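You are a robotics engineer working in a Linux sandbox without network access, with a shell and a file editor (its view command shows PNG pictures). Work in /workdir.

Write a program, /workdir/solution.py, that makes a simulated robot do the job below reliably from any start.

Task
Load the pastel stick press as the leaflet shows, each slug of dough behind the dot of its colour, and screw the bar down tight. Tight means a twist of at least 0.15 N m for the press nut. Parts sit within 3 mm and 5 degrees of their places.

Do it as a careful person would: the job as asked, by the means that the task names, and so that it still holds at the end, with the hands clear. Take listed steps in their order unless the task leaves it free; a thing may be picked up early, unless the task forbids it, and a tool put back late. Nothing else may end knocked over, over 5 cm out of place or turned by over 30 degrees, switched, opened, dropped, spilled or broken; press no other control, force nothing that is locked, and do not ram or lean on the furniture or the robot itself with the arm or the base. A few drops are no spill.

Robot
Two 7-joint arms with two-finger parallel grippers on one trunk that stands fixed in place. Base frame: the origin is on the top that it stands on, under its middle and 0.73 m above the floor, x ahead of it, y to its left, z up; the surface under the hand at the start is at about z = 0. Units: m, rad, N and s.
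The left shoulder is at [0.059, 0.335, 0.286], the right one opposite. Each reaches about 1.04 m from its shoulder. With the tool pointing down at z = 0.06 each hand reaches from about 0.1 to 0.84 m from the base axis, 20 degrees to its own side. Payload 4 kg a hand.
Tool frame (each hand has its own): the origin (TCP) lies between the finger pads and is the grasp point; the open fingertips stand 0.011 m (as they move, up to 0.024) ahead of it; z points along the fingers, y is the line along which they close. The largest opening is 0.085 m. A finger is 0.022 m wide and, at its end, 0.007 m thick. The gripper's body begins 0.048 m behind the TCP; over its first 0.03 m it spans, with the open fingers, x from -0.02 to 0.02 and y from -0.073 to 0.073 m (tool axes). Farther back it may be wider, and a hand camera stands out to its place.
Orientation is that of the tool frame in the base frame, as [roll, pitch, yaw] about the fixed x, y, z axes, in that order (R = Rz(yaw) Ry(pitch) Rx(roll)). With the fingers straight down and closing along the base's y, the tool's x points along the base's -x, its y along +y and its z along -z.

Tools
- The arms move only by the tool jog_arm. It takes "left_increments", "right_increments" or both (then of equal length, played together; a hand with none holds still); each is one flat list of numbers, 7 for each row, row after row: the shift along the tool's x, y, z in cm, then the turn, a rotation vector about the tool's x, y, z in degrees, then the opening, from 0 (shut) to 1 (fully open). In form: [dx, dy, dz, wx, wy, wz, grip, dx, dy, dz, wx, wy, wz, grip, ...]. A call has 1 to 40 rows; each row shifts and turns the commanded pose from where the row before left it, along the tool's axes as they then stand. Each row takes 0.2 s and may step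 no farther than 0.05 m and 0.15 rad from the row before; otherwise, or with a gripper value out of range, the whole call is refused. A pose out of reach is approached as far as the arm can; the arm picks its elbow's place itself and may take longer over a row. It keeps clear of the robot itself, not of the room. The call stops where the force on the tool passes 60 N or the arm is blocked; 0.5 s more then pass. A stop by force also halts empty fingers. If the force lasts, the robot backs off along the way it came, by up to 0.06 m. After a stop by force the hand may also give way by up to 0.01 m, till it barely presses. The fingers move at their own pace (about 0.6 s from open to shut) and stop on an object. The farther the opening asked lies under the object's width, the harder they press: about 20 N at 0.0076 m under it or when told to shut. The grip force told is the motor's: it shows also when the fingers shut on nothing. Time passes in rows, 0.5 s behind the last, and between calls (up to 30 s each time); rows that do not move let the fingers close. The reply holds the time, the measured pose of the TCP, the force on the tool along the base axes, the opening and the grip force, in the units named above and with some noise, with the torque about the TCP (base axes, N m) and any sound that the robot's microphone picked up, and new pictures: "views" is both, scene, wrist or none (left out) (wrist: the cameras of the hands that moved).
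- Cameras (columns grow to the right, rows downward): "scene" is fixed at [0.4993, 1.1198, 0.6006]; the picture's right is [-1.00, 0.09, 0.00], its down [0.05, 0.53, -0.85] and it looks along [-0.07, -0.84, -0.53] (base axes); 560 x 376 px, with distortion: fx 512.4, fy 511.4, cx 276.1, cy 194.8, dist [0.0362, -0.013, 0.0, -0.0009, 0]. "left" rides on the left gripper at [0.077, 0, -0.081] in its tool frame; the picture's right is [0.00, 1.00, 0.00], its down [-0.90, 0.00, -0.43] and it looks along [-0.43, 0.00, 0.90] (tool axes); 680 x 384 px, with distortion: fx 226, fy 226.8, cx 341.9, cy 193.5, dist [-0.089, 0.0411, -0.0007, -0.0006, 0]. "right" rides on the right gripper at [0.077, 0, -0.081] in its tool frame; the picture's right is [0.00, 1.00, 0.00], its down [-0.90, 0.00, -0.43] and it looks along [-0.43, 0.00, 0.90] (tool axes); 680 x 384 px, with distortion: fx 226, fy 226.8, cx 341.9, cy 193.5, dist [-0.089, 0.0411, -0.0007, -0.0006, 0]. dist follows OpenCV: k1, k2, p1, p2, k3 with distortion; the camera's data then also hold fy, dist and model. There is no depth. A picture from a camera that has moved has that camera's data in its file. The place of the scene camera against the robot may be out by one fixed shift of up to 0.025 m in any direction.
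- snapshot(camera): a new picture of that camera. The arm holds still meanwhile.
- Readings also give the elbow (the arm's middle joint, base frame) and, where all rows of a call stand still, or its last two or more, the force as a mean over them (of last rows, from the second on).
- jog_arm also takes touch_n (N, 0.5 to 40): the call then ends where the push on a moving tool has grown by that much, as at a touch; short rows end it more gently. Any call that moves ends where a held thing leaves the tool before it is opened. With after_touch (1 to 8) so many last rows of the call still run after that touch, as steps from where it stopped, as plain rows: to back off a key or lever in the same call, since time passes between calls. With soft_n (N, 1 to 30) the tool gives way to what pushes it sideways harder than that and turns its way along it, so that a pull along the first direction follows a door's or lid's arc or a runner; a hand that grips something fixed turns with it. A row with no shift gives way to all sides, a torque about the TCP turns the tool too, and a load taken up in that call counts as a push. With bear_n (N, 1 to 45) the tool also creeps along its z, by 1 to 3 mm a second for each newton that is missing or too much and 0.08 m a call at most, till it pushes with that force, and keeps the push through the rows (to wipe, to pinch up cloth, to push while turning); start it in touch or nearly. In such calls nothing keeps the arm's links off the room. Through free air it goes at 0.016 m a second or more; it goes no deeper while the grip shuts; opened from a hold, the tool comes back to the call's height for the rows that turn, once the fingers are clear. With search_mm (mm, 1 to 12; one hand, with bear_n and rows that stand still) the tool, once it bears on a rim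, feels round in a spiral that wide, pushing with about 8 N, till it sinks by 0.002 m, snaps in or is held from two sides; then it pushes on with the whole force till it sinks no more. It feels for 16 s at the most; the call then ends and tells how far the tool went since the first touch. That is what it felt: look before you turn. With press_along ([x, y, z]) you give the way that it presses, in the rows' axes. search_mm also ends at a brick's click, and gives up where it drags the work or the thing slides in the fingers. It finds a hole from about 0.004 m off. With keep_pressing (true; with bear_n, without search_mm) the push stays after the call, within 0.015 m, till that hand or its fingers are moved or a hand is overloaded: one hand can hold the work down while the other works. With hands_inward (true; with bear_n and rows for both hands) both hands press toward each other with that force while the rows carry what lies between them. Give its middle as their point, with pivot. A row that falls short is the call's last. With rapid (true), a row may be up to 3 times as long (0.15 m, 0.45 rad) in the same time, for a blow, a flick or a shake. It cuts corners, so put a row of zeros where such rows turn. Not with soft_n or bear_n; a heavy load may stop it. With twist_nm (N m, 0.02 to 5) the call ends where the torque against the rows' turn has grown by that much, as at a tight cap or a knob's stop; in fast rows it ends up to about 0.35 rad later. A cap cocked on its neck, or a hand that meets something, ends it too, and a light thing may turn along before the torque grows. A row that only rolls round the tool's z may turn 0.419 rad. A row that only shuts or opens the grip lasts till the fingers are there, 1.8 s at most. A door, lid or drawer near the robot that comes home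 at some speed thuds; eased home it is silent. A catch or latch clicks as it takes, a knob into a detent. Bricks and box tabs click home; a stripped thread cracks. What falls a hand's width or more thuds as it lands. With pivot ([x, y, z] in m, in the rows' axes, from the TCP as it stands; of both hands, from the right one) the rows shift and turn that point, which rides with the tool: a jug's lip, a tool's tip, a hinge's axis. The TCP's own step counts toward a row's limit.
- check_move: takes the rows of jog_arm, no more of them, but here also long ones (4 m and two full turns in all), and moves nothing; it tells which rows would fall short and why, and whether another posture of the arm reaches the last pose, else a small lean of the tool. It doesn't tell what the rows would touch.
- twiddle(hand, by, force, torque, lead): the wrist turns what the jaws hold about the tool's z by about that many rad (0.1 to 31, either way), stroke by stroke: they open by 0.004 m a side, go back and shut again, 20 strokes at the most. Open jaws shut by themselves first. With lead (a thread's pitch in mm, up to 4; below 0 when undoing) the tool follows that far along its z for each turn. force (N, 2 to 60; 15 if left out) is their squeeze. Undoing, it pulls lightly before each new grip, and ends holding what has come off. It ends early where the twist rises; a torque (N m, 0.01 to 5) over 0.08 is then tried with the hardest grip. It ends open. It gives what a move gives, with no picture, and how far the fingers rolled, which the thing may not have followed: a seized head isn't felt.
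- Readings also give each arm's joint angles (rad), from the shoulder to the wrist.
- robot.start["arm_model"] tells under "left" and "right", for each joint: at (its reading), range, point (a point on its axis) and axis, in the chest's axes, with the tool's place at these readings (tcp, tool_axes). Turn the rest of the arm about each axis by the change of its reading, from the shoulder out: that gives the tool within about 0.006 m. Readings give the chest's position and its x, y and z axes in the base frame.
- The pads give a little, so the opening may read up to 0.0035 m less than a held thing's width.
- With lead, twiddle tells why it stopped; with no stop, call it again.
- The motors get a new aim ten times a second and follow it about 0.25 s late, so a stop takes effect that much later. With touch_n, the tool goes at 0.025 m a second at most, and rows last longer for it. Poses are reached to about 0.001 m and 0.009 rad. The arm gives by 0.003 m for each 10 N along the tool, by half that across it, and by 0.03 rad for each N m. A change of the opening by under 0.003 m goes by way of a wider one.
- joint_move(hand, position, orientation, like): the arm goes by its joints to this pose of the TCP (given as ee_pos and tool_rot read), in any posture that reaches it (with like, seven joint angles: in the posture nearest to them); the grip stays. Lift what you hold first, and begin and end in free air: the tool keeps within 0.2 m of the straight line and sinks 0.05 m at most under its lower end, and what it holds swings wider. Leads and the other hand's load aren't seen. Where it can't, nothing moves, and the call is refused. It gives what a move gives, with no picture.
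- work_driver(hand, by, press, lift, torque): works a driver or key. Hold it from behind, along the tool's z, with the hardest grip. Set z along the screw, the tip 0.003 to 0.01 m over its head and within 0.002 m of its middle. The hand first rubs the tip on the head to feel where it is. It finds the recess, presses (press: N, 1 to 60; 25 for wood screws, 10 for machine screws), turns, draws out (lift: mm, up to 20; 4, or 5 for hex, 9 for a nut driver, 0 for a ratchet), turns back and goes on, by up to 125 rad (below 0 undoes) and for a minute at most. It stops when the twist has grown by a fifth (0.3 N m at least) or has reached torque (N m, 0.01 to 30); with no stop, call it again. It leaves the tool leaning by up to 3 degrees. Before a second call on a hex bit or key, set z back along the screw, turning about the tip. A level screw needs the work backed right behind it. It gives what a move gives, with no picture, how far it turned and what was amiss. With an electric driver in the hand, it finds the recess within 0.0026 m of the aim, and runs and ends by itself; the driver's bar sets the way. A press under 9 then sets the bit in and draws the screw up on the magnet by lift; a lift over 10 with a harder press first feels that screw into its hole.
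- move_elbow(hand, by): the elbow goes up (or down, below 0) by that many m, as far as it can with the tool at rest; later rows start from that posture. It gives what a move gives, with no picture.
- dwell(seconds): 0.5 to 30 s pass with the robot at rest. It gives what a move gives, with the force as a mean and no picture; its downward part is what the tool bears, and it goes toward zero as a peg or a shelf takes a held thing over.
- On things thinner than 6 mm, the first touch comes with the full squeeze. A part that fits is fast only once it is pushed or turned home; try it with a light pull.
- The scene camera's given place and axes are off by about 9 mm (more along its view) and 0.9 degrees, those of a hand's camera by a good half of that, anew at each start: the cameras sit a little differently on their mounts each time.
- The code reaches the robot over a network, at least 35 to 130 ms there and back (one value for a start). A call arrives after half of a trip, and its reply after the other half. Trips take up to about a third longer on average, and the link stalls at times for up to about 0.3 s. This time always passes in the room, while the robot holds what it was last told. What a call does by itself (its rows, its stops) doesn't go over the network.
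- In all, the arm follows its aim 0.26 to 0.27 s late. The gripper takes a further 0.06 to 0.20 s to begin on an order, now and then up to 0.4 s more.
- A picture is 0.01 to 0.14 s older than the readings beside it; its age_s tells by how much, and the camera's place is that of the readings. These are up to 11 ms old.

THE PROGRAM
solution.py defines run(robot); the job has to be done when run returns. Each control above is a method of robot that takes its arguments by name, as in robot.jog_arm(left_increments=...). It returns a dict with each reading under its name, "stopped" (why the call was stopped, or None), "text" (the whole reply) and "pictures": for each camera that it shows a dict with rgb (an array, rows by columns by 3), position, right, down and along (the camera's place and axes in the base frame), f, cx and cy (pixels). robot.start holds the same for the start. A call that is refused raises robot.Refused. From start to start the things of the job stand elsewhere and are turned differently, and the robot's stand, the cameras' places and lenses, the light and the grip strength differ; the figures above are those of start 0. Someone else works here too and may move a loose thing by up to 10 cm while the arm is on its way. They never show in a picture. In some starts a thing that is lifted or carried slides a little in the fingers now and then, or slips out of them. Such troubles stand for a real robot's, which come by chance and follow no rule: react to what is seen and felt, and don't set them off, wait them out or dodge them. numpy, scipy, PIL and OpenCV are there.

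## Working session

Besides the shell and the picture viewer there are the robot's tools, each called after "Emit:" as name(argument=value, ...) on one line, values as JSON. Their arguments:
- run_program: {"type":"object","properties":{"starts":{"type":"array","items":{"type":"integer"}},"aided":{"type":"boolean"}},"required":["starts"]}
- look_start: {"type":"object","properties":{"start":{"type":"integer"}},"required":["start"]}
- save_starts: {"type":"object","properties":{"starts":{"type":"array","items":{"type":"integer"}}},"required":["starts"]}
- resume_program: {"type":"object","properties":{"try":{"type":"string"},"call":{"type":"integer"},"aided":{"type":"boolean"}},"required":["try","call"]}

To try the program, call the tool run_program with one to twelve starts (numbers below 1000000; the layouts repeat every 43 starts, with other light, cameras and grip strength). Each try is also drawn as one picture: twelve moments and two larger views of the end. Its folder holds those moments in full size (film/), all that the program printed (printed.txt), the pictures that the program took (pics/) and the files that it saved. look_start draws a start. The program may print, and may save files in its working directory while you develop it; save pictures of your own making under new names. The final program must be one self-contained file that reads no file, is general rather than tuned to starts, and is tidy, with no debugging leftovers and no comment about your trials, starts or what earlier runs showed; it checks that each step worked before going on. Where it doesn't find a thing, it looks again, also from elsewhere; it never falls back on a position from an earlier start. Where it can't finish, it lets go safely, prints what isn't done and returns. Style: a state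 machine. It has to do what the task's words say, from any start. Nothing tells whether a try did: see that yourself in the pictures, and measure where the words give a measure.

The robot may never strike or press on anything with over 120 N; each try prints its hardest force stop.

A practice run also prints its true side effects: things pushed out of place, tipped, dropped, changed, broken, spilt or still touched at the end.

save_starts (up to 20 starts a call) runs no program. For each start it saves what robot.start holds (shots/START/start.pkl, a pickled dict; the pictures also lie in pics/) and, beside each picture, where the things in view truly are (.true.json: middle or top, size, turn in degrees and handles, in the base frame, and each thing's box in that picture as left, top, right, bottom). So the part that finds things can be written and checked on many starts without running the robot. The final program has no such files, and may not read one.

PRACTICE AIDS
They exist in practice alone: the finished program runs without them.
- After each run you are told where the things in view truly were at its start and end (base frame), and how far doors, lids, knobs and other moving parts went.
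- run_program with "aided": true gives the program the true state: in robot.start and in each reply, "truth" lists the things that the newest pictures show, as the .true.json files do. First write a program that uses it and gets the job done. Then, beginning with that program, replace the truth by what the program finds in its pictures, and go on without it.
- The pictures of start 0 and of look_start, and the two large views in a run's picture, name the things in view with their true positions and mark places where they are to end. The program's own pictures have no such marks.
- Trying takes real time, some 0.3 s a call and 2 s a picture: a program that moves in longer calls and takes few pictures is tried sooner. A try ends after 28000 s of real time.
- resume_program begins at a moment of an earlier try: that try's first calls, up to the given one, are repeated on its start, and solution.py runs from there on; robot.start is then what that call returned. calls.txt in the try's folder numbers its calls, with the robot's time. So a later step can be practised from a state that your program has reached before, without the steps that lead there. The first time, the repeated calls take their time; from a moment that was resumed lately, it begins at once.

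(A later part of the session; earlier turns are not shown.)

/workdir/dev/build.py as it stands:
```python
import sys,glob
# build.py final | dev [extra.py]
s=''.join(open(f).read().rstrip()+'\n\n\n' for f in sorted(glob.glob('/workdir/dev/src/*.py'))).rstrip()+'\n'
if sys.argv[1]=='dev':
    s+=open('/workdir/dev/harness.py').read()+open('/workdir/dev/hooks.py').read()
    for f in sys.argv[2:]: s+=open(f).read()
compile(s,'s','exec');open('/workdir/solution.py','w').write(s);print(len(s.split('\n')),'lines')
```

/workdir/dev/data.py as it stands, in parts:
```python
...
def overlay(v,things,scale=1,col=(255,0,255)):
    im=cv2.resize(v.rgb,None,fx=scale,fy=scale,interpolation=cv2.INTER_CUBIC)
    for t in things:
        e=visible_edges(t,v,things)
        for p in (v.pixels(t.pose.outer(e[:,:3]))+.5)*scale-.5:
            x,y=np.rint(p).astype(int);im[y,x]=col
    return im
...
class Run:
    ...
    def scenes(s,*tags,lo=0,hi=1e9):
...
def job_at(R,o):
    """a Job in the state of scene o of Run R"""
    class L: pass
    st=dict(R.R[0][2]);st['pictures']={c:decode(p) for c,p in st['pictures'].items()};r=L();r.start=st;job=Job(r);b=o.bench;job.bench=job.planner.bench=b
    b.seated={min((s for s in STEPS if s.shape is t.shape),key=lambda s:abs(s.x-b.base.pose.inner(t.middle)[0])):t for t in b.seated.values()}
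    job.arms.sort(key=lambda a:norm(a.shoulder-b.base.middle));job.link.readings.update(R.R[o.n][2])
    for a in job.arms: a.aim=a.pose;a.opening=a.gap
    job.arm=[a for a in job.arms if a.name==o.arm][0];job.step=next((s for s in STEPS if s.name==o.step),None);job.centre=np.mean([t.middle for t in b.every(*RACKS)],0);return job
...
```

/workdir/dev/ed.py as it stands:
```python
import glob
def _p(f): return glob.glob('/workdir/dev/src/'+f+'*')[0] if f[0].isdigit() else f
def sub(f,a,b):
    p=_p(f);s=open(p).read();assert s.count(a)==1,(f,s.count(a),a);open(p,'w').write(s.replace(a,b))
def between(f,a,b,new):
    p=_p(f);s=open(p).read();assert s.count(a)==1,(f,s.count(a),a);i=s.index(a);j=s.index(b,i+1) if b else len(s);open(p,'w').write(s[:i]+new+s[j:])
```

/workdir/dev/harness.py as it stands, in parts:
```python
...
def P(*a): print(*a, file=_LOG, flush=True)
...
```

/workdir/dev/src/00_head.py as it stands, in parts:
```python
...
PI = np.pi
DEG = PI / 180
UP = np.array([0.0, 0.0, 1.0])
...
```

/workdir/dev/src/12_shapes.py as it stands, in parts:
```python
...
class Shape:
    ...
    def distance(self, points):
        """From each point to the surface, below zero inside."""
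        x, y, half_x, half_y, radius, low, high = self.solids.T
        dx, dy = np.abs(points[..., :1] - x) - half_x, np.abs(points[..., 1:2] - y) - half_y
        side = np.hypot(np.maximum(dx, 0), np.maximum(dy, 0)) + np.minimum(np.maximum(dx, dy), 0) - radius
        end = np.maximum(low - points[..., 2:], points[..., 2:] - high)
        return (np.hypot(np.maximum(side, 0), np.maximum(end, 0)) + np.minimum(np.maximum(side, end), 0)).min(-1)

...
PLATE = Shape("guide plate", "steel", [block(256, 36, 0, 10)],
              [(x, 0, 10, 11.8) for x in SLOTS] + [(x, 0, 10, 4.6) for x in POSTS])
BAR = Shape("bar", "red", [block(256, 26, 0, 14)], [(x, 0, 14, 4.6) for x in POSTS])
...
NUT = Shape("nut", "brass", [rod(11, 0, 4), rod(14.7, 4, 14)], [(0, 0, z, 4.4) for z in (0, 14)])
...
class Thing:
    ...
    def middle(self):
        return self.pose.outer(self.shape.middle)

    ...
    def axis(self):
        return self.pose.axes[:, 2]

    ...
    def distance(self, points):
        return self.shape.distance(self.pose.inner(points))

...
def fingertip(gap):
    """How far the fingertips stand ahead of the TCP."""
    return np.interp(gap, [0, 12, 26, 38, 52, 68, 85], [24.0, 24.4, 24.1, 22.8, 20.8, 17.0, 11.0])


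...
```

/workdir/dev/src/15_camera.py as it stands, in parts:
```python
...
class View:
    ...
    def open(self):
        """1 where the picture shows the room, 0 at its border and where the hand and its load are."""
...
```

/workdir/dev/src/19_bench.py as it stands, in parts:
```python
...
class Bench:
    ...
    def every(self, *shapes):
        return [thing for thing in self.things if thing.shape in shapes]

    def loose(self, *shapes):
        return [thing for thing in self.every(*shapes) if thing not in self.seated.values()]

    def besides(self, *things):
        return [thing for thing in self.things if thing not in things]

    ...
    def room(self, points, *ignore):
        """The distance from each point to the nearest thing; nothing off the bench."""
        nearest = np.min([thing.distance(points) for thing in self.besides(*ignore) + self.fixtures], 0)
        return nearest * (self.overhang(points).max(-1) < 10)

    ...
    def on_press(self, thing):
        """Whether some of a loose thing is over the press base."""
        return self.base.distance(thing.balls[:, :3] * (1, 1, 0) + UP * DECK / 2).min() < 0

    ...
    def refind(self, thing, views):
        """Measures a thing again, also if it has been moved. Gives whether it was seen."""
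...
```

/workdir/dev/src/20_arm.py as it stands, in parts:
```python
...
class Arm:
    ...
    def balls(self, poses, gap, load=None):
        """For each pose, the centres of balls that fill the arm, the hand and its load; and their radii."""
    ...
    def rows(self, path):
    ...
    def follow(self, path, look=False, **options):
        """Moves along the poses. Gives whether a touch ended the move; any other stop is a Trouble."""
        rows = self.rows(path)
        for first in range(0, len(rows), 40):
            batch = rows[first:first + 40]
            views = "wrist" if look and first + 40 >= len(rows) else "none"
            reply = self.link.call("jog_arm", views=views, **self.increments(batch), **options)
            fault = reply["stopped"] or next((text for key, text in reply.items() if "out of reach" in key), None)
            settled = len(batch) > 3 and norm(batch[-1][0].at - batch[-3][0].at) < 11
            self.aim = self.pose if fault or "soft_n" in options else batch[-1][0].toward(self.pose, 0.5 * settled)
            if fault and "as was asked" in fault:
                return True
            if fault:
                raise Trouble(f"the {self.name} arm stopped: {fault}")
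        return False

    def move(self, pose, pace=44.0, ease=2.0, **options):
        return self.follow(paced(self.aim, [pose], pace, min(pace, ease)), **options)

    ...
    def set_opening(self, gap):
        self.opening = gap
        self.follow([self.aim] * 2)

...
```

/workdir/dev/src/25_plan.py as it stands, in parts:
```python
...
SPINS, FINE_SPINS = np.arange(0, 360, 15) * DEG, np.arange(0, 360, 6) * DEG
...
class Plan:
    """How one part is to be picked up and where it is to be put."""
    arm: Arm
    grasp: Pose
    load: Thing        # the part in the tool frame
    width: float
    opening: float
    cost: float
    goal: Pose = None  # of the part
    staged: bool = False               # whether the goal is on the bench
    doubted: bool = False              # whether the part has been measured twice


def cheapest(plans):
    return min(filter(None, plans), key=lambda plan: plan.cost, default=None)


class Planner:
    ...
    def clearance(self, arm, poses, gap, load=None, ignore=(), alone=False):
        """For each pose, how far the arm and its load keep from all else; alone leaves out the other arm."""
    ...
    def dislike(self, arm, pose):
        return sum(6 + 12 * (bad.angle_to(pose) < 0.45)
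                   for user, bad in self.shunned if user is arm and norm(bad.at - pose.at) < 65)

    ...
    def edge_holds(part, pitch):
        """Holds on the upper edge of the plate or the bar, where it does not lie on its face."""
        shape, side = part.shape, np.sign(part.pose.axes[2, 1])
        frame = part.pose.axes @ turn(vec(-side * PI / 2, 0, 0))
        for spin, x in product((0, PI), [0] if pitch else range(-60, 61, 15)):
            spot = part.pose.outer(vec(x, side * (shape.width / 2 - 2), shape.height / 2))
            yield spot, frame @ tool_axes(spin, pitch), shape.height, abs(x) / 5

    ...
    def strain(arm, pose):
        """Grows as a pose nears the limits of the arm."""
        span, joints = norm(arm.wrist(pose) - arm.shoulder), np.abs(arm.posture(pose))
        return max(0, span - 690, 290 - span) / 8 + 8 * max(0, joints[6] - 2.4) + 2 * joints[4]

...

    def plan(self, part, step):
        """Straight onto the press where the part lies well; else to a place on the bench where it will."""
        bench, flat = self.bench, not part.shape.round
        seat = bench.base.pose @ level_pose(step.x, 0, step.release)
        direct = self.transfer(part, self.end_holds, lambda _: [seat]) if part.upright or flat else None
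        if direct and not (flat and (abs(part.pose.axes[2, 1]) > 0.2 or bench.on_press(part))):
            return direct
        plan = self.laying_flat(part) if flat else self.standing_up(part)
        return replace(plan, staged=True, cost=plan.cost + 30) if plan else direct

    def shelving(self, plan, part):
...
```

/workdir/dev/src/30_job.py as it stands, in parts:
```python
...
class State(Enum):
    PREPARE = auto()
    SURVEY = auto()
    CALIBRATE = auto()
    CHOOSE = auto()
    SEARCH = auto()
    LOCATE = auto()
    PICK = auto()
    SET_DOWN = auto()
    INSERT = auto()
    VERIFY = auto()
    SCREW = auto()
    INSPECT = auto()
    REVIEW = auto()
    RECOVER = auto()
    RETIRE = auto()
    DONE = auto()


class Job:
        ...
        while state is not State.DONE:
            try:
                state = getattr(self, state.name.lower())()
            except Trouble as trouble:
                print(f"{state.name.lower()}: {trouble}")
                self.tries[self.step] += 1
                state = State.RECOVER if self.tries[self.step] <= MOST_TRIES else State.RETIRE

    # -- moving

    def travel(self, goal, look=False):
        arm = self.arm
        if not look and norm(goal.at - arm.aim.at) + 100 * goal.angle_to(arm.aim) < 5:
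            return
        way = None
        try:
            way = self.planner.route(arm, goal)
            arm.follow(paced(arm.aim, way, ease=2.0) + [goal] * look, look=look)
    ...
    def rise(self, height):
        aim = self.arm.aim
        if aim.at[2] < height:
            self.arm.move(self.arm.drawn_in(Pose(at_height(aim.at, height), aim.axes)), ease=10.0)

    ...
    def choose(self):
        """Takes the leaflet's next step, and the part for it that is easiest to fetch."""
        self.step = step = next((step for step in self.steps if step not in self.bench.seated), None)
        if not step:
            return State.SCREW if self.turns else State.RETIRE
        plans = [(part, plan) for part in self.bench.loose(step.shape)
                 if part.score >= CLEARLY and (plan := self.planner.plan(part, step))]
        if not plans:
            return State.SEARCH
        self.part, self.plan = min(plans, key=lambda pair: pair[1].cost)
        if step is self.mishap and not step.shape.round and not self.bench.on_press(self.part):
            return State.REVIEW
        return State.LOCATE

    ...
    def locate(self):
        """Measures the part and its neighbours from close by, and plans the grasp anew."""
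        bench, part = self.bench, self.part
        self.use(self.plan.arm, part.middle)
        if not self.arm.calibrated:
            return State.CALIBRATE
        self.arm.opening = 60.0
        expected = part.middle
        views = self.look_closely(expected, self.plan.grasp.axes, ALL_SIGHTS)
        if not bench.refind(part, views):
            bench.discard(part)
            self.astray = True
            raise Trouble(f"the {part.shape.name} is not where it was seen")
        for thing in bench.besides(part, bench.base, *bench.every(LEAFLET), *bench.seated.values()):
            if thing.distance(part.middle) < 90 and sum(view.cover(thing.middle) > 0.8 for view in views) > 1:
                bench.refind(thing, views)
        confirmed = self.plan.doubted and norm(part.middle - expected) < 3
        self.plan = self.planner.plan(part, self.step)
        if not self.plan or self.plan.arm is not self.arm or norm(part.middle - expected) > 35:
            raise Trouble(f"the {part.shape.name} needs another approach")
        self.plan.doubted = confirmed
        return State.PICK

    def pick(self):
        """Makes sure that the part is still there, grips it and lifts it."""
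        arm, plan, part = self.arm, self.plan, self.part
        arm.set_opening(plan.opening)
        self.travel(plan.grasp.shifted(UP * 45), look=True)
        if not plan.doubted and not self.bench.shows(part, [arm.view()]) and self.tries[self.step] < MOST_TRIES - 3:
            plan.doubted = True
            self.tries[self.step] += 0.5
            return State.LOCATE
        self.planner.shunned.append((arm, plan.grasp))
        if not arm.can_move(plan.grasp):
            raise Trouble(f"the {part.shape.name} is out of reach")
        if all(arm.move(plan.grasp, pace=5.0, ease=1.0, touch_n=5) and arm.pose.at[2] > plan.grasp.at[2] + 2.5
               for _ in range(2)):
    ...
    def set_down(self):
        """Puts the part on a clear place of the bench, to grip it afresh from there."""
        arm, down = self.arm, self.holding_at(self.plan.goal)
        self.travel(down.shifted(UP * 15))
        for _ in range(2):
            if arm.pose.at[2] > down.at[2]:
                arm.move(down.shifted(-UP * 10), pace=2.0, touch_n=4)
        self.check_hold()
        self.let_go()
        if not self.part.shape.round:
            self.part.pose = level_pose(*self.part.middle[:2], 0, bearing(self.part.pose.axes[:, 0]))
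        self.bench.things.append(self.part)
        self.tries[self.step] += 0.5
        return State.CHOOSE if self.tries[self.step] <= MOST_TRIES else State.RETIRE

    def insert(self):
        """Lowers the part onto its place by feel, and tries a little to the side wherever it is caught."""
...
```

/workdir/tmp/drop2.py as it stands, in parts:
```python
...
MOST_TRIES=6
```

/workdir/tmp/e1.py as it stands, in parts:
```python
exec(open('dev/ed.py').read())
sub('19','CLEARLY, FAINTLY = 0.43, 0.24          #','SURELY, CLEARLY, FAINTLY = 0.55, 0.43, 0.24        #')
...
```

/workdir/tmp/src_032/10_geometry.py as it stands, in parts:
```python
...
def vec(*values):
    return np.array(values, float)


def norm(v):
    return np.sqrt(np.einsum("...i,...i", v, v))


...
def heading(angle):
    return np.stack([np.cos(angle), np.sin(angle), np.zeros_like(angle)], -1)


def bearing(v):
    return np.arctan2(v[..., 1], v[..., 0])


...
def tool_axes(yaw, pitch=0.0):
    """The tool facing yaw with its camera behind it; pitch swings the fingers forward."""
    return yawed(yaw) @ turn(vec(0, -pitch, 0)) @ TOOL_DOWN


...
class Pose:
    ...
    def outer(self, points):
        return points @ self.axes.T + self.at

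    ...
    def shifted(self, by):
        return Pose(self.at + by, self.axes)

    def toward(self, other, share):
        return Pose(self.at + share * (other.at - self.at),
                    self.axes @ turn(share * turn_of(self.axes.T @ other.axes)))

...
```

View /workdir/runs/034_start15/film.png

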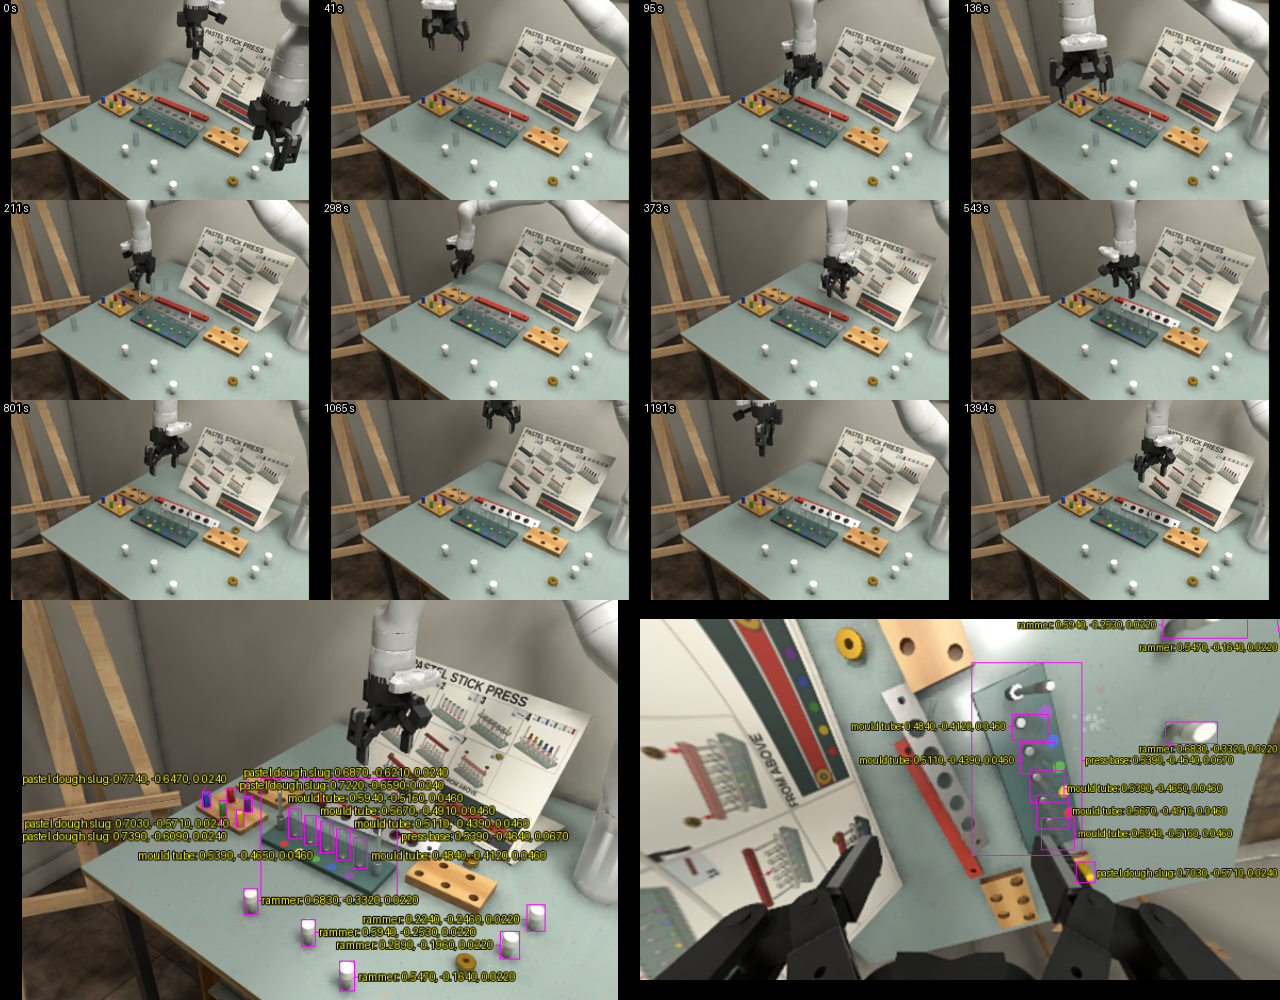

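```bash
cd /workdir && awk '/FORCED DROP guide/{f=1} f' runs/034_start15/log.txt | grep -v "rack \[\|lens\|leaflet\|slug \[\|rammer \[\|nut \[\|press base" | head -30 | cut -c1-170; echo == 18; awk '/FORCED DROP nut/{f=1} f' runs/034_start18/log.txt | grep -v "rack \[\|lens\|leaflet\|slug \[\|rammer \[" | head -50 | cut -c1-170; sed -n 1,163p dev/src/12_shapes.py
```

```text
   FORCED DROP guide plate 8 9 [ 424.8 -526.9  137.1]
!!! [144] insert guide plate: the guide plate has left the fingers
[144 405s r389] RECOVER guide plate
[146 408s r390] INSPECT guide plate
   seat guide plate 4 False False
[151 429s r400] SURVEY guide plate
   unexplained truth []
     bar [ 450.8 -579.6   18.7] 0.45 [ 0.5  0.6 -0.5] 
     guide plate [ 424.9 -522.    13.7] 0.65 [0.3 0.4 0.8] 
[166 481s r533] CHOOSE 
[166 481s r533] SEARCH guide plate
   refind guide plate True [ 424.9 -521.9   14.2] 0.67 
!!! [171] search guide plate: no guide plate is in view and in reach
[171 533s r554] RECOVER guide plate
[172 536s r555] INSPECT guide plate
   seat guide plate 4 False False
[176 552s r564] SURVEY guide plate
   unexplained truth []
     bar [ 449.6 -578.2   18.1] 0.44 [ 0.5  0.6 -0.6] 
     guide plate [ 424.9 -522.    13.8] 0.64 [0.4 0.4 0.8] 
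[191 602s r645] CHOOSE 
[191 602s r645] SEARCH guide plate
   refind guide plate True [ 425.1 -522.1   14.3] 0.66 
!!! [195] search guide plate: no guide plate is in view and in reach
[195 649s r664] RECOVER guide plate
[196 651s r665] INSPECT guide plate
   seat guide plate 4 False False
[202 674s r676] SURVEY guide plate
   unexplained truth []
     bar [ 449.7 -578.5    8.8] 0.44 [ 0.3  0.3 -0.9] 
== 18
   FORCED DROP nut 1 13 15 [567.2 591.7 184.7]
!!! [533] insert nut 1: the nut has left the fingers
[533 1479s r1122] RECOVER nut 1
[535 1481s r1123] INSPECT nut 1
   refind press base True [492.9 508.5  67. ] 0.66 err[-0.1  0.5  0. ]
   seat nut 1 4 False False
   seat nut 2 4 False False
[540 1503s r1134] SURVEY nut 1
   unexplained truth []
     press base [492.9 508.5  67. ] 0.66  err[-0.1  0.5  0. ]
     nut [163.5 388.3   7. ] 0.81  
     nut [558.4 577.6 135.2] 0.59 [-0.2 -1.  -0. ] 
[555 1551s r1174] CHOOSE 
[555 1551s r1175] LOCATE nut 1
   refind nut True [164.4 388.6   7. ] 0.81 
   plan left [172.4 392.6  27.7] pitch -35 open 53.4 cost 19 
[558 1574s r1185] PICK nut 1
   touch False [ 0.2 -0.8 -0.2] foot None F [-0.7, -0.3, -0.7]
   held gap 28.4 [ 8.7 -0.  27.7] 
[564 1585s r1191] INSERT nut 1
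   refind press base True [492.1 507.7  67. ] 0.66 err[-0.9 -0.3  0. ]
   touch False [ 0.6 -0.4  1.2] foot 139.2 F [-0.3, -0.2, -0.3]
   aligned 567 [-0.2  0.1  1.1] aim [ 0.   0.  -0.5] 
   touch True [ 0.8  0.7 13.4] foot 138.9 F [0.5, -0.6, 0.4]
!!! [568] insert nut 1: the nut meets the press too early
[568 1597s r1204] RECOVER nut 1
[569 1598s r1205] SET_DOWN nut 1
   touch False [0.7 0.4 2.3] foot -4.7 F [-1.0, 0.7, 1.7]
[573 1611s r1215] CHOOSE 
[573 1611s r1217] LOCATE nut 1
   refind nut True [401.1 605.4   7. ] 0.81 
   plan left [401.1 605.4  26.7] pitch 0 open 53.4 cost 9 
[576 1622s r1223] PICK nut 1
   touch False [ 0.5 -0.3 -0.2] foot None F [0.0, 0.0, 0.1]
   held gap 28.8 [ 0.1  0.  26.6] 
[582 1633s r1229] INSERT nut 1
   refind press base True [492.4 508.3  67. ] 0.66 err[-0.6  0.3  0. ]
   touch False [-1.  -0.4  1.6] foot 139.6 F [0.0, 0.0, -0.1]
   aligned 587 [-0.5  0.6  1. ] aim [ 0.9 -0.5 -0.2] 
   touch True [-0.3  1.3 12.7] foot 138.5 F [0.4, -0.5, -0.4]
!!! [588] insert nut 1: the nut meets the press too early
[588 1642s r1239] RECOVER nut 1
[589 1644s r1241] SET_DOWN nut 1
   touch True [0.2 0.  2.5] foot -4.5 F [0.7, 0.7, 0.5]
[593 1653s r1247] CHOOSE 
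[593 1653s r1248] LOCATE nut 1
   refind nut True [444.9 654.2   7. ] 0.81 
   plan left [444.9 654.2  26.7] pitch 0 open 53.4 cost 9 
[596 1664s r1254] PICK nut 1
   touch False [ 0.1  1.6 -1.1] foot None F [-0.9, -0.7, -0.3]
# ---------------------------------------------------------------- the things and their shapes

def block(length, width, low, high, x=0.0, y=0.0):
    return x, y, length / 2, width / 2, 0.0, low, high


def rod(radius, low, high, x=0.0, y=0.0):
    return x, y, 0.0, 0.0, radius, low, high


def ring_edge(x, y, z, radius):
    angles = np.linspace(0, 2 * PI, 12 + 2 * int(radius / 1.5), endpoint=False)
    return np.c_[vec(x, y, z) + radius * heading(angles), heading(angles + PI / 2)]


def line_edge(a, b):
    count = int(np.clip(norm(b - a) / 4, 2, 36))
    shares = (np.arange(count)[:, None] + 0.5) / count
    return np.c_[a + shares * (b - a), np.tile(unit(b - a), (count, 1))]


class Shape:
    """Blocks and rods along the z axis, with rings (x, y, z, radius) for holes and marks."""

    def __init__(self, name, colour, solids, rings=()):
        self.name, self.colour, self.solids, self.rings = name, colour, np.array(solids), rings
        self.clear = colour == "clear"
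        self.height = self.solids[:, 6].max()
        self.length, self.width = 2 * (self.solids[:, 2:4] + self.solids[:, 4:5]).max(0)
        self.middle = vec(*self.solids[0, :2], self.height / 2)
        self.round = not self.solids[:, 2].any()
        self.headed = self.round and len(solids) > 1          # it matters which end is up
        self.extent = norm(vec(self.length, self.width, self.height)) / 2

    def radius(self, heights):
        """Of a round shape, at each of the heights."""
        return self.solids[np.searchsorted(self.solids[:, 6], heights), 4]

    def distance(self, points):
        """From each point to the surface, below zero inside."""
        x, y, half_x, half_y, radius, low, high = self.solids.T
        dx, dy = np.abs(points[..., :1] - x) - half_x, np.abs(points[..., 1:2] - y) - half_y
        side = np.hypot(np.maximum(dx, 0), np.maximum(dy, 0)) + np.minimum(np.maximum(dx, dy), 0) - radius
        end = np.maximum(low - points[..., 2:], points[..., 2:] - high)
        return (np.hypot(np.maximum(side, 0), np.maximum(end, 0)) + np.minimum(np.maximum(side, end), 0)).min(-1)

    @cached_property
    def creases(self):
        edges = [ring_edge(*ring) for ring in self.rings]
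        for x, y, half_x, half_y, radius, low, high in self.solids:
            for z in (low, high) if high - low > 5 else (high,):
                corners = np.array([(x + a * half_x, y + b * half_y, z) for a, b in CORNERS])
                edges += [ring_edge(x, y, z, radius)] if radius else map(line_edge, corners, np.roll(corners, -1, 0))
        return np.vstack(edges)

    def edges(self, eye):
        """Points (first three columns) and directions of all creases, and of the rods' sides as seen from eye."""
        edges = [self.creases]
        for x, y, _, _, radius, low, high in self.solids[self.solids[:, 4] > 0]:
            sight = eye - vec(x, y, eye[2])
            spread = np.arccos(radius / max(norm(sight), radius))
            for side, ends in ((-1, (high, low)), (1, (low, high))):
                foot = vec(x, y, 0) + radius * heading(bearing(sight) + side * spread)
                edges.append(line_edge(foot + UP * ends[0], foot + UP * ends[1]))
        return np.vstack(edges)

    @cached_property
    def balls(self):
        """Balls (x, y, z, radius) that roughly fill the shape."""
        spans = [np.linspace(-1, 1, 1 + int(size / 14 + 0.5) * 2) * max(size / 2 - 4, 0)
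                 for size in (self.length, self.width, self.height)]
        points = np.stack(np.meshgrid(*spans), -1).reshape(-1, 3) + self.middle
        depth = -self.distance(points)
        return np.c_[points, depth][depth > 0]


PITCH, POST_X, DOT_Y = 38.0, 112.0, -33.0
SLOTS = PITCH * np.arange(-2, 3)
POSTS = (-POST_X, POST_X)
DECK, STUD_TOP, COLLAR_TOP, POST_TOP = 16.0, 22.0, 46.0, 134.0
LEAFLET_LEAN = 30 * DEG
BENCH_DEPTH = 800.0

BASE = Shape("press base", "dark teal",
             [block(260, 90, 0, DECK)] + [rod(8, DECK, COLLAR_TOP, x) for x in POSTS]
             + [rod(3.8, COLLAR_TOP, POST_TOP, x) for x in POSTS],
             [(x, DOT_Y, DECK + 0.2, 8.5) for x in SLOTS])
PLATE = Shape("guide plate", "steel", [block(256, 36, 0, 10)],
              [(x, 0, 10, 11.8) for x in SLOTS] + [(x, 0, 10, 4.6) for x in POSTS])
BAR = Shape("bar", "red", [block(256, 26, 0, 14)], [(x, 0, 14, 4.6) for x in POSTS])
TUBE = Shape("tube", "clear", [rod(11.1, 0, 60)], [(0, 0, z, 8.1) for z in (0, 60)])
SLUGS = [Shape(f"{colour} slug", colour, [rod(7.1, 0, 40)]) for colour in ("red", "yellow", "green", "blue", "purple")]
RAMMER = Shape("rammer", "steel", [rod(7.2, 0, 28), rod(10.8, 28, 44)])
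NUT = Shape("nut", "brass", [rod(11, 0, 4), rod(14.7, 4, 14)], [(0, 0, z, 4.4) for z in (0, 14)])
RACK_HOLES = np.array([(26.0 * k, 23.0 if k % 2 else -23.0, 4.0) for k in range(-2, 3)])
RACKS = [Shape("rack", "wood", [block(140, 80, 0, height)], [(x, y, height, radius) for x, y, _ in RACK_HOLES])
         for height, radius in ((12, 12.0), (12, 8.2), (20, 8.2))]
LEAFLET = Shape("leaflet", "paper", [block(420, 297, -1, 3, y=154.5)])
PEDESTAL = Shape("pedestal", "", [rod(57, 0, 230), rod(68, 230, 400)])
TRUNK = Shape("trunk", "", [rod(55, 0, 650)])


@dataclass(eq=False)
class Thing:
    shape: Shape
    pose: Pose
    score: float = 0.0

    @property
    def middle(self):
        return self.pose.outer(self.shape.middle)

    @property
    def axis(self):
        return self.pose.axes[:, 2]

    @property
    def upright(self):
        return self.axis[2] > np.cos(10 * DEG)

    @property
    def balls(self):
        return np.c_[self.pose.outer(self.shape.balls[:, :3]), self.shape.balls[:, 3]]

    def distance(self, points):
        return self.shape.distance(self.pose.inner(points))

    def hides(self, points, eye):
        """Which of the points it covers, seen from eye."""
        if self.shape.clear:
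            return np.zeros(points.shape[:-1], bool)
        way, gone = unit(eye - points), 1.5
        for _ in range(14):
            room = self.distance(points + way * np.minimum(gone, norm(eye - points))[..., None])
            gone = gone + np.where(room < -0.05, 0, np.maximum(room, 0) + 1.0)
        return room < -0.05


FULL_GAP = 85.4


def fingertip(gap):
    """How far the fingertips stand ahead of the TCP."""
    return np.interp(gap, [0, 12, 26, 38, 52, 68, 85], [24.0, 24.4, 24.1, 22.8, 20.8, 17.0, 11.0])


@lru_cache(maxsize=None)
def hand_balls(gap):
    """Balls (x, y, z, radius) in the tool frame that fill the hand, from the fingertips to the wrist."""
    y, tip = gap / 2, fingertip(gap)
    knuckle = vec(59 + 5 * np.sin(gap / 30), -67 - 0.28 * gap, 9)
    finger = [(x, y + 3.7, tip - back, 3.7) for x in (-7.5, -2.5, 2.5, 7.5) for back in np.arange(3.7, 40, 6.5)]
    finger += [(x, y + out, tip - 1, 1) for x in (-10, -3.5, 3.5, 10) for out in (1, 6.5)]
    finger += [(x, y + 9.5, tip - back, 4) for x in (-4, 4) for back in np.arange(10, 42, 6)]
    for share in np.linspace(0, 1, 5):
        finger += [(x, *(vec(y + 22, tip - 50, 9) * (1 - share) + share * knuckle)) for x in (-7, 7)]
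        finger += [(x, *(vec(y + 8, tip - 47, 7) * (1 - share) + share * vec(13, -84, 7))) for x in (-13, 0, 13)]
    body = [(0, 0, -68, 18), (0, 22, -86, 21), (0, -22, -86, 21), (-40, 0, -102, 25)]
    body += [(80, 0, -101, 21), (52, 0, -115, 12)]         # the camera
    body += [(0, 0, z, 45) for z in range(-135, -330, -35)] + [(60, side, -158, 27) for side in (-25, 0, 25)]
    return np.vstack([finger, np.array(finger) * (1, -1, 1, 1), body])
```

```bash
cd /workdir && cat > tmp/e.py <<'E'
exec(open('dev/ed.py').read())
sub('25','np.sign(part.pose.axes[2, 1])','np.copysign(1, part.pose.axes[2, 1])')
sub('25','''    doubted: bool = False ''','''    dragged: bool = False              # whether the part is to be drawn there, not gripped
    doubted: bool = False ''')
sub('25','''    def plan(self, part, step):''','''    def dragging(self, part):
        """A plan to draw a low part out of a tight place, with a corner of the shut fingers pressed on its middle."""
        arm, core, plans = self.arms[0], part.balls[:, :3], []
        shift = max((far * heading(way) for far in (10, 15, 20, 30) for way in SPINS),
                    key=lambda shift: self.bench.room(core + shift, part).min() - norm(shift) / 20)
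        for spin, pitch in product(SPINS if part.shape.round else (0, PI), vec(-24, 24, -35, 35) * DEG):
            axes = tool_axes(bearing(part.pose.axes[:, 0]) + spin, pitch)
            pose = Pose(part.middle - axes @ vec(-np.copysign(5.5, axes[2, 0]), 0, fingertip(0)), axes)
            ends = [pose.shifted(UP * 6), pose.shifted(UP * 6 + shift), pose.shifted(UP * 100)]
            if all(map(arm.reaches, ends)) and (room := self.clearance(arm, ends, 0, None, [part], True).min()) > 1:
                cost = 150 + self.dislike(arm, pose) + self.strain(arm, pose) + 30 / min(room, 10)
                plans.append(Plan(arm, pose, None, 0, 0, cost, part.pose.shifted(shift), dragged=True))
        return cheapest(plans) if part.middle[2] < 19 else None

    def plan(self, part, step):''')
sub('25','if plan else direct\n','if plan else direct or self.dragging(part)\n')
sub('20','''if fault or "soft_n" in options else batch[-1][0].toward(self.pose, 0.5 * settled)''','''if fault or yielding else batch[-1][0].toward(self.pose, 0.5 * settled)''')
sub('20','''        rows = self.rows(path)
        for first''','''        rows, yielding = self.rows(path), "soft_n" in options or "bear_n" in options
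        for first''')
sub('30','''    PICK = auto()
''','''    DRAG = auto()
    PICK = auto()
''')
sub('30','''        self.plan.doubted = confirmed
        return State.PICK
''','''        self.plan.doubted = confirmed
        return State.DRAG if self.plan.dragged else State.PICK

    def drag(self):
        """Draws the part out of a place where the fingers can't get round it."""
        arm, plan, part = self.arm, self.plan, self.part
        self.planner.shunned.append((arm, plan.grasp))
        arm.set_opening(0.0)
        self.travel(plan.grasp.shifted(UP * 35))
        arm.move(plan.grasp, pace=3.0, ease=1.0, touch_n=4)
        down = [float(share) for share in -UP @ arm.aim.axes]
        arm.move(arm.aim.shifted(plan.goal.at - part.pose.at), pace=2.0, bear_n=6, press_along=down)
        part.pose = plan.goal
        self.rise(90)
        return self.afresh()
''')
sub('30','''        self.bench.things.append(self.part)
        self.tries[self.step] += 0.5
        return State.CHOOSE if self.tries[self.step] <= MOST_TRIES else State.RETIRE
''','''        self.bench.things.append(self.part)
        return self.afresh()
''')
sub('30','''    # -- moving
''','''    def afresh(self):
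        """The state that follows where a part has been moved on the bench, which counts as half a try."""
        self.tries[self.step] += 0.5
        return State.CHOOSE if self.tries[self.step] <= MOST_TRIES else State.RETIRE

    # -- moving
''')
sub('30','''the part for it that is easiest to fetch."""''','''a part for it: one that has fallen on the press, else the easiest."""''')
sub('30','key=lambda pair: pair[1].cost)','key=lambda pair: (not self.bench.on_press(pair[0]), pair[1].cost))')
E
python3 tmp/e.py; python3 dev/build.py dev >/dev/null; grep -n "def tool_axes" -A4 dev/src/10*; cat > tmp/n2.py <<'E'
import sys,time;sys.path.insert(0,'dev')
from data import *
for name,lo,sh in (('034_start6',186,PLATE),('034_start20',186,PLATE),('034_start15',166,PLATE)):
  R=Run(name)
  for o in R.scenes('refind',lo=lo):
    if o.part is None or o.part.shape is not sh: continue
    job=job_at(R,o);P=job.planner;b=job.bench
    p=o.part
    b.refind(p,o.views)
    print(name,o.n,p.middle.round(),p.axis.round(2),[(t.middle.round(),t.axis.round(2)) for t in b.every(BAR)])
    for t in b.every(BAR): print(b.refind(t,o.views),t.middle.round(),t.axis.round(2),t.score)
    t=time.time();pl=P.plan(p,job.step);print(pl and (pl.cost,pl.dragged,pl.arm.name,(pl.goal.at-p.pose.at).round(),pl.grasp.at.round(),pl.grasp.axes[:,2].round(2)),time.time()-t)
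    break
R=Run('034_start18')
o=next(o for o in R.scenes('refind',lo=556) if o.part.shape is NUT);job=job_at(R,o)
for p in job.bench.loose(NUT):
    pl=job.planner.plan(p,job.step);print(p.middle.round(),job.bench.on_press(p),pl and (pl.cost,pl.dragged,pl.staged))
E
python3 tmp/n2.py; cat tmp/drop2.py; grep -n "plan " dev/harness.py dev/hooks.py 2>/dev/null | head; ls dev
```

```text
53:def tool_axes(yaw, pitch=0.0):
54-    """The tool facing yaw with its camera behind it; pitch swings the fingers forward."""
55-    return yawed(yaw) @ turn(vec(0, -pitch, 0)) @ TOOL_DOWN
56-
57-
034_start6 191 [ 419. -526.    5.] [0. 0. 1.] [(array([ 428., -581.,    7.]), array([0., 0., 1.]))]
True [ 428. -581.    7.] [0. 0. 1.] 0.710121649501679
(np.float64(153.07085394891809), True, 'right', array([29., -8.,  0.]), array([ 423., -529.,   29.]), array([-0.33,  0.23, -0.91])) 0.5584087371826172
034_start20 189 [525. 371.   5.] [0. 0. 1.] [(array([572., 368.,   7.]), array([0., 0., 1.]))]
True [572. 368.   7.] [0. 0. 1.] 0.6710015063551752
(np.float64(153.49115698873118), True, 'left', array([ 0., 30.,  0.]), array([529., 375.,  29.]), array([-0.28, -0.3 , -0.91])) 0.643549919128418
034_start15 171 [ 425. -522.   14.] [0.35 0.41 0.84] [(array([ 451., -580.,   19.]), array([ 0.54,  0.64, -0.54]))]
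True [ 450. -578.    7.] [0. 0. 1.] 0.65066991051995
(np.float64(155.01974033566248), True, 'right', array([29., -8.,  0.]), array([ 428., -525.,   38.]), array([-0.31,  0.26, -0.91])) 0.4875376224517822
[163. 388.   7.] False (np.float64(19.25363846692144), False, False)
[558. 578. 135.] True (np.float64(46.76543732355201), False, True)
# repeated forced drops of bar and plate (dev only)
_LIMIT=2400
_trav=Job.travel;_count=Counter()
def _travel(s,goal,look=False):
    a=s.arm;R=_G['rec'];rng=_G.setdefault('rng',np.random.default_rng(int(R.start['pictures']['scene']['rgb'].sum())))
    if a.load and not s.plan.staged and (s.step.shape is BAR or _count[s.step.name]<4):
        _count[s.step.name]+=1;s.tries[s.step]=0
        rows=paced(a.aim,s.planner.route(a,goal),ease=2.0);k=min(int(rng.integers(7,16)),len(rows)-1)
        rr=a.rows((rows+rows[-1:]*4)[:k+4])[:40]
        for _,row in rr[k:]: row[6]=min(1,(s.plan.width+8)/FULL_GAP)
        s.link.call('jog_arm',views='none',**a.increments(rr));a.aim=a.pose;a.set_opening(a.opening)
        P('   FORCED DROP',s.step.name,k,len(rows),a.pose.at);s.check_hold()
    return _trav(s,goal,look)
Job.travel=_travel
_ch=Job.choose
def _choose(s):
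    if _time.time()-_G['rec'].t0>_LIMIT: return State.RETIRE
    only=norm(s.bench.base.pose.at-vec(470,403,0))<6
    s.steps=[x for x in leaflet_steps(SLUGS) if x.shape is BAR or x.shape is PLATE and not only]
    return _ch(s)
Job.choose=_choose
MOST_TRIES=6
build.py
calls.py
data.py
ed.py
harness.py
hooks.py
lib.py
measure.py
mini.py
mlp.py
mont.py
nuts.sh
par.sh
poses.py
show.sh
src
truth.py
tv.py
```

```bash
cd /workdir && cat > tmp/e.py <<'E'
exec(open('dev/ed.py').read())
sub('25','''        shift = max((far * heading(way) for far in (10, 15, 20, 30) for way in SPINS),''','''        spins = bearing(part.pose.axes[:, 0]) + (SPINS if part.shape.round else vec(0, PI))
        shift = max((far * heading(spin + PI / 2) for far in range(10, 35, 5) for spin in spins),''')
sub('25','''product(SPINS if part.shape.round else (0, PI), vec(-24, 24, -35, 35) * DEG):
            axes = tool_axes(bearing(part.pose.axes[:, 0]) + spin, pitch)''','''product(spins, vec(-24, 24, -35, 35) * DEG):
            axes = tool_axes(spin, pitch)''')
E
python3 tmp/e.py; python3 dev/build.py dev >/dev/null; python3 tmp/n2.py; grep -n "plan" dev/hooks.py; sed -e 's/_count\[s.step.name\]<4/_count[s.step.name]<8/' -e 's/if x.shape is BAR or x.shape is PLATE and not only/if x.shape is PLATE/' -e 's/_LIMIT=2400/_LIMIT=1800/' tmp/drop2.py > tmp/drop4.py; echo "Job.screw=lambda s:State.RETIRE
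def _rv(s):
    s.mishap=None;return State.CHOOSE
Job.review=_rv" >> tmp/drop4.py; python3 dev/build.py dev tmp/drop4.py
```

```text
034_start6 191 [ 419. -526.    5.] [0. 0. 1.] [(array([ 428., -581.,    7.]), array([0., 0., 1.]))]
True [ 428. -581.    7.] [0. 0. 1.] 0.710121649501679
(np.float64(153.07085394891809), True, 'right', array([6., 8., 0.]), array([ 423., -529.,   29.]), array([-0.33,  0.23, -0.91])) 0.36049652099609375
034_start20 189 [525. 371.   5.] [0. 0. 1.] [(array([572., 368.,   7.]), array([0., 0., 1.]))]
True [572. 368.   7.] [0. 0. 1.] 0.6710015063551752
(np.float64(153.49115698873118), True, 'left', array([-7.,  7.,  0.]), array([529., 375.,  29.]), array([-0.28, -0.3 , -0.91])) 0.4764270782470703
034_start15 171 [ 425. -522.   14.] [0.35 0.41 0.84] [(array([ 451., -580.,   19.]), array([ 0.54,  0.64, -0.54]))]
True [ 450. -578.    7.] [0. 0. 1.] 0.65066991051995
(np.float64(157.15662145022165), True, 'right', array([-7., -8.,  0.]), array([ 428., -525.,   38.]), array([-0.31,  0.26, -0.91])) 0.3858017921447754
[163. 388.   7.] False (np.float64(19.25363846692144), False, False)
[558. 578. 135.] True (np.float64(46.76543732355201), False, True)
25:        if name=='locate' and s.plan: p=s.plan;P('   plan',p.arm.name,p.grasp.at,'pitch',round(np.arcsin(p.grasp.axes[2,0])/DEG),'open',p.opening,'cost',round(p.cost),'STAGED'*p.staged)
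2383 lines
```

```bash
cd /workdir && cat > tmp/n3.py <<'E'
import sys,time;sys.path.insert(0,'dev')
from data import *
ims=[]
for name,lo,sh in (('034_start6',186,PLATE),('034_start20',186,PLATE),('034_start15',166,PLATE)):
  R=Run(name)
  for o in R.scenes('refind',lo=lo):
    if o.part is None or o.part.shape is not sh: continue
    job=job_at(R,o);P=job.planner;b=job.bench
    p=o.part
    b.refind(p,o.views)
    for t in b.every(BAR): b.refind(t,o.views)
    core=p.balls[:,:3];side=heading(bearing(p.pose.axes[:,0])+PI/2)
    for s in (-30,-20,-10,0,10,20,30):
        print(name,s,[(t.shape.name,round(d)) for t in b.besides(p) if (d:=t.distance(core+s*side).min())<25])
    ims.append(overlay(o.views[1],b.things))
    break
cv2.imwrite('tmp/a.png',np.vstack(ims)[...,::-1])
E
python3 tmp/n3.py
```

```text
034_start6 -30 [('rack', -6)]
034_start6 -20 [('rack', -2)]
034_start6 -10 [('rack', 7), ('bar', 20)]
034_start6 0 [('rack', 17), ('bar', 10)]
034_start6 10 [('bar', 0)]
034_start6 20 [('bar', -6)]
034_start6 30 [('leaflet', 20), ('bar', -6)]
034_start20 -30 [('rack', 16), ('rammer', 11), ('bar', -6)]
034_start20 -20 [('rack', 7), ('rammer', 14), ('bar', -6)]
034_start20 -10 [('rack', 5), ('rammer', 20), ('bar', -5)]
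034_start20 0 [('rack', 5), ('bar', 4)]
034_start20 10 [('rack', 4), ('bar', 14)]
034_start20 20 [('rack', 4), ('bar', 24)]
034_start20 30 [('rack', 3), ('press base', 19)]
034_start15 -30 [('rack', -10)]
034_start15 -20 [('rack', -10), ('bar', 18)]
034_start15 -10 [('rack', -4), ('bar', 10)]
034_start15 0 [('rack', 6), ('bar', 4)]
034_start15 10 [('rack', 16), ('bar', -1)]
034_start15 20 [('bar', -3)]
034_start15 30 [('bar', -7)]
```

View /workdir/tmp/a.png

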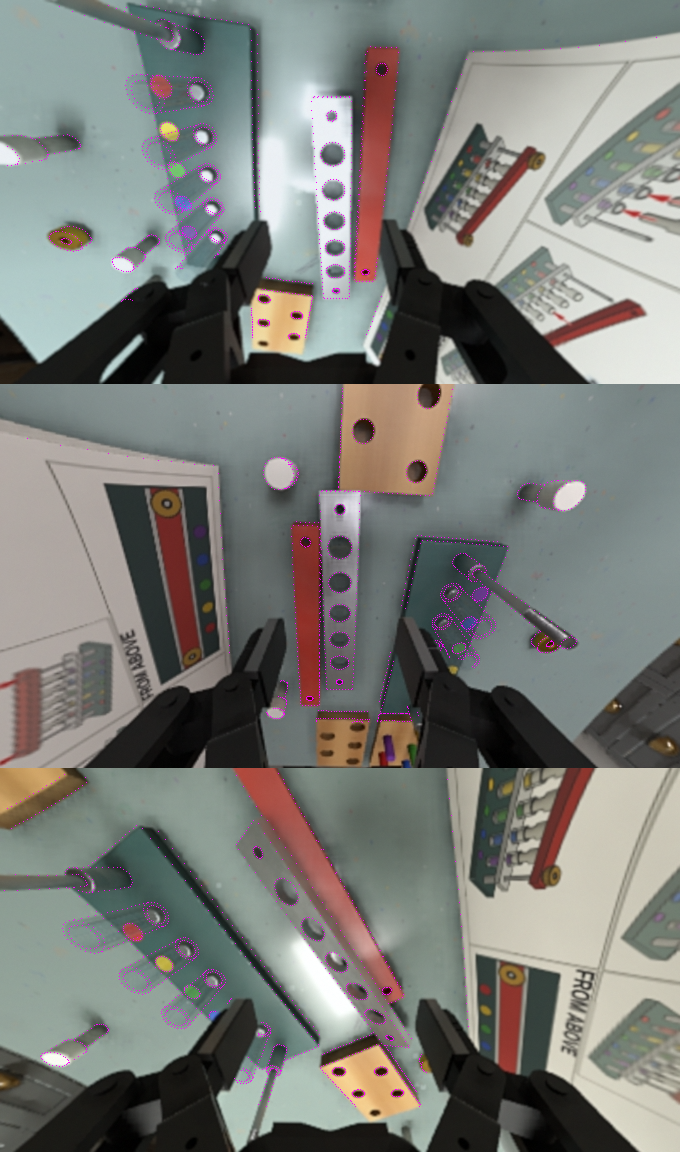

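```bash
cd /workdir && cat > tmp/e.py <<'E'
exec(open('dev/ed.py').read())
between('25','''        spins = bearing(part.pose.axes[:, 0]) + (SPINS''','''            pose = Pose(part.middle - axes''','''        shift = max((far * heading(way) for far in (10, 20, 30, 40) for way in SPINS),
                    key=lambda shift: self.bench.room(core + [[shift / 2], [shift]], part).min(1).sum() - norm(shift) / 5)
        for spin, pitch in product(SPINS if part.shape.round else (0, PI), vec(-24, 24, -35, 35) * DEG):
            axes = tool_axes(bearing(part.pose.axes[:, 0]) + spin, pitch)
''')
sub('25','''        shift = max((far * heading(way) for far in (10, 20, 30, 40) for way in SPINS),
                    key=lambda shift: self.bench.room(core + [[shift / 2], [shift]], part).min(1).sum() - norm(shift) / 5)
''','''        shifts = np.vstack([far * heading(SPINS) for far in (10, 20, 30, 40)])
        rooms = sum(self.bench.room(core + share * shifts[:, None], part).min(1) for share in (0.5, 1))
        shift = shifts[np.argmax(rooms - norm(shifts) / 5)]
''')
sub('dev/hooks.py',"'STAGED'*p.staged","'STAGED'*p.staged,'DRAGGED'*p.dragged,p.goal.outer(s.part.shape.middle) if p.dragged else ''")
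E
python3 tmp/e.py; python3 dev/build.py dev >/dev/null; python3 tmp/n2.py;  python3 dev/build.py dev tmp/drop4.py
```

```text
034_start6 191 [ 419. -526.    5.] [0. 0. 1.] [(array([ 428., -581.,    7.]), array([0., 0., 1.]))]
True [ 428. -581.    7.] [0. 0. 1.] 0.710121649501679
(np.float64(153.07085394891809), True, 'right', array([ 39., -10.,   0.]), array([ 423., -529.,   29.]), array([-0.33,  0.23, -0.91])) 0.5580785274505615
034_start20 189 [525. 371.   5.] [0. 0. 1.] [(array([572., 368.,   7.]), array([0., 0., 1.]))]
True [572. 368.   7.] [0. 0. 1.] 0.6710015063551752
(np.float64(153.49115698873118), True, 'left', array([ 0., 30.,  0.]), array([529., 375.,  29.]), array([-0.28, -0.3 , -0.91])) 0.6380491256713867
034_start15 171 [ 425. -522.   14.] [0.35 0.41 0.84] [(array([ 451., -580.,   19.]), array([ 0.54,  0.64, -0.54]))]
True [ 450. -578.    7.] [0. 0. 1.] 0.65066991051995
(np.float64(155.01974033566248), True, 'right', array([ 39., -10.,   0.]), array([ 428., -525.,   38.]), array([-0.31,  0.26, -0.91])) 0.6291749477386475
[163. 388.   7.] False (np.float64(19.25363846692144), False, False)
[558. 578. 135.] True (np.float64(46.76543732355201), False, True)
2383 lines
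```

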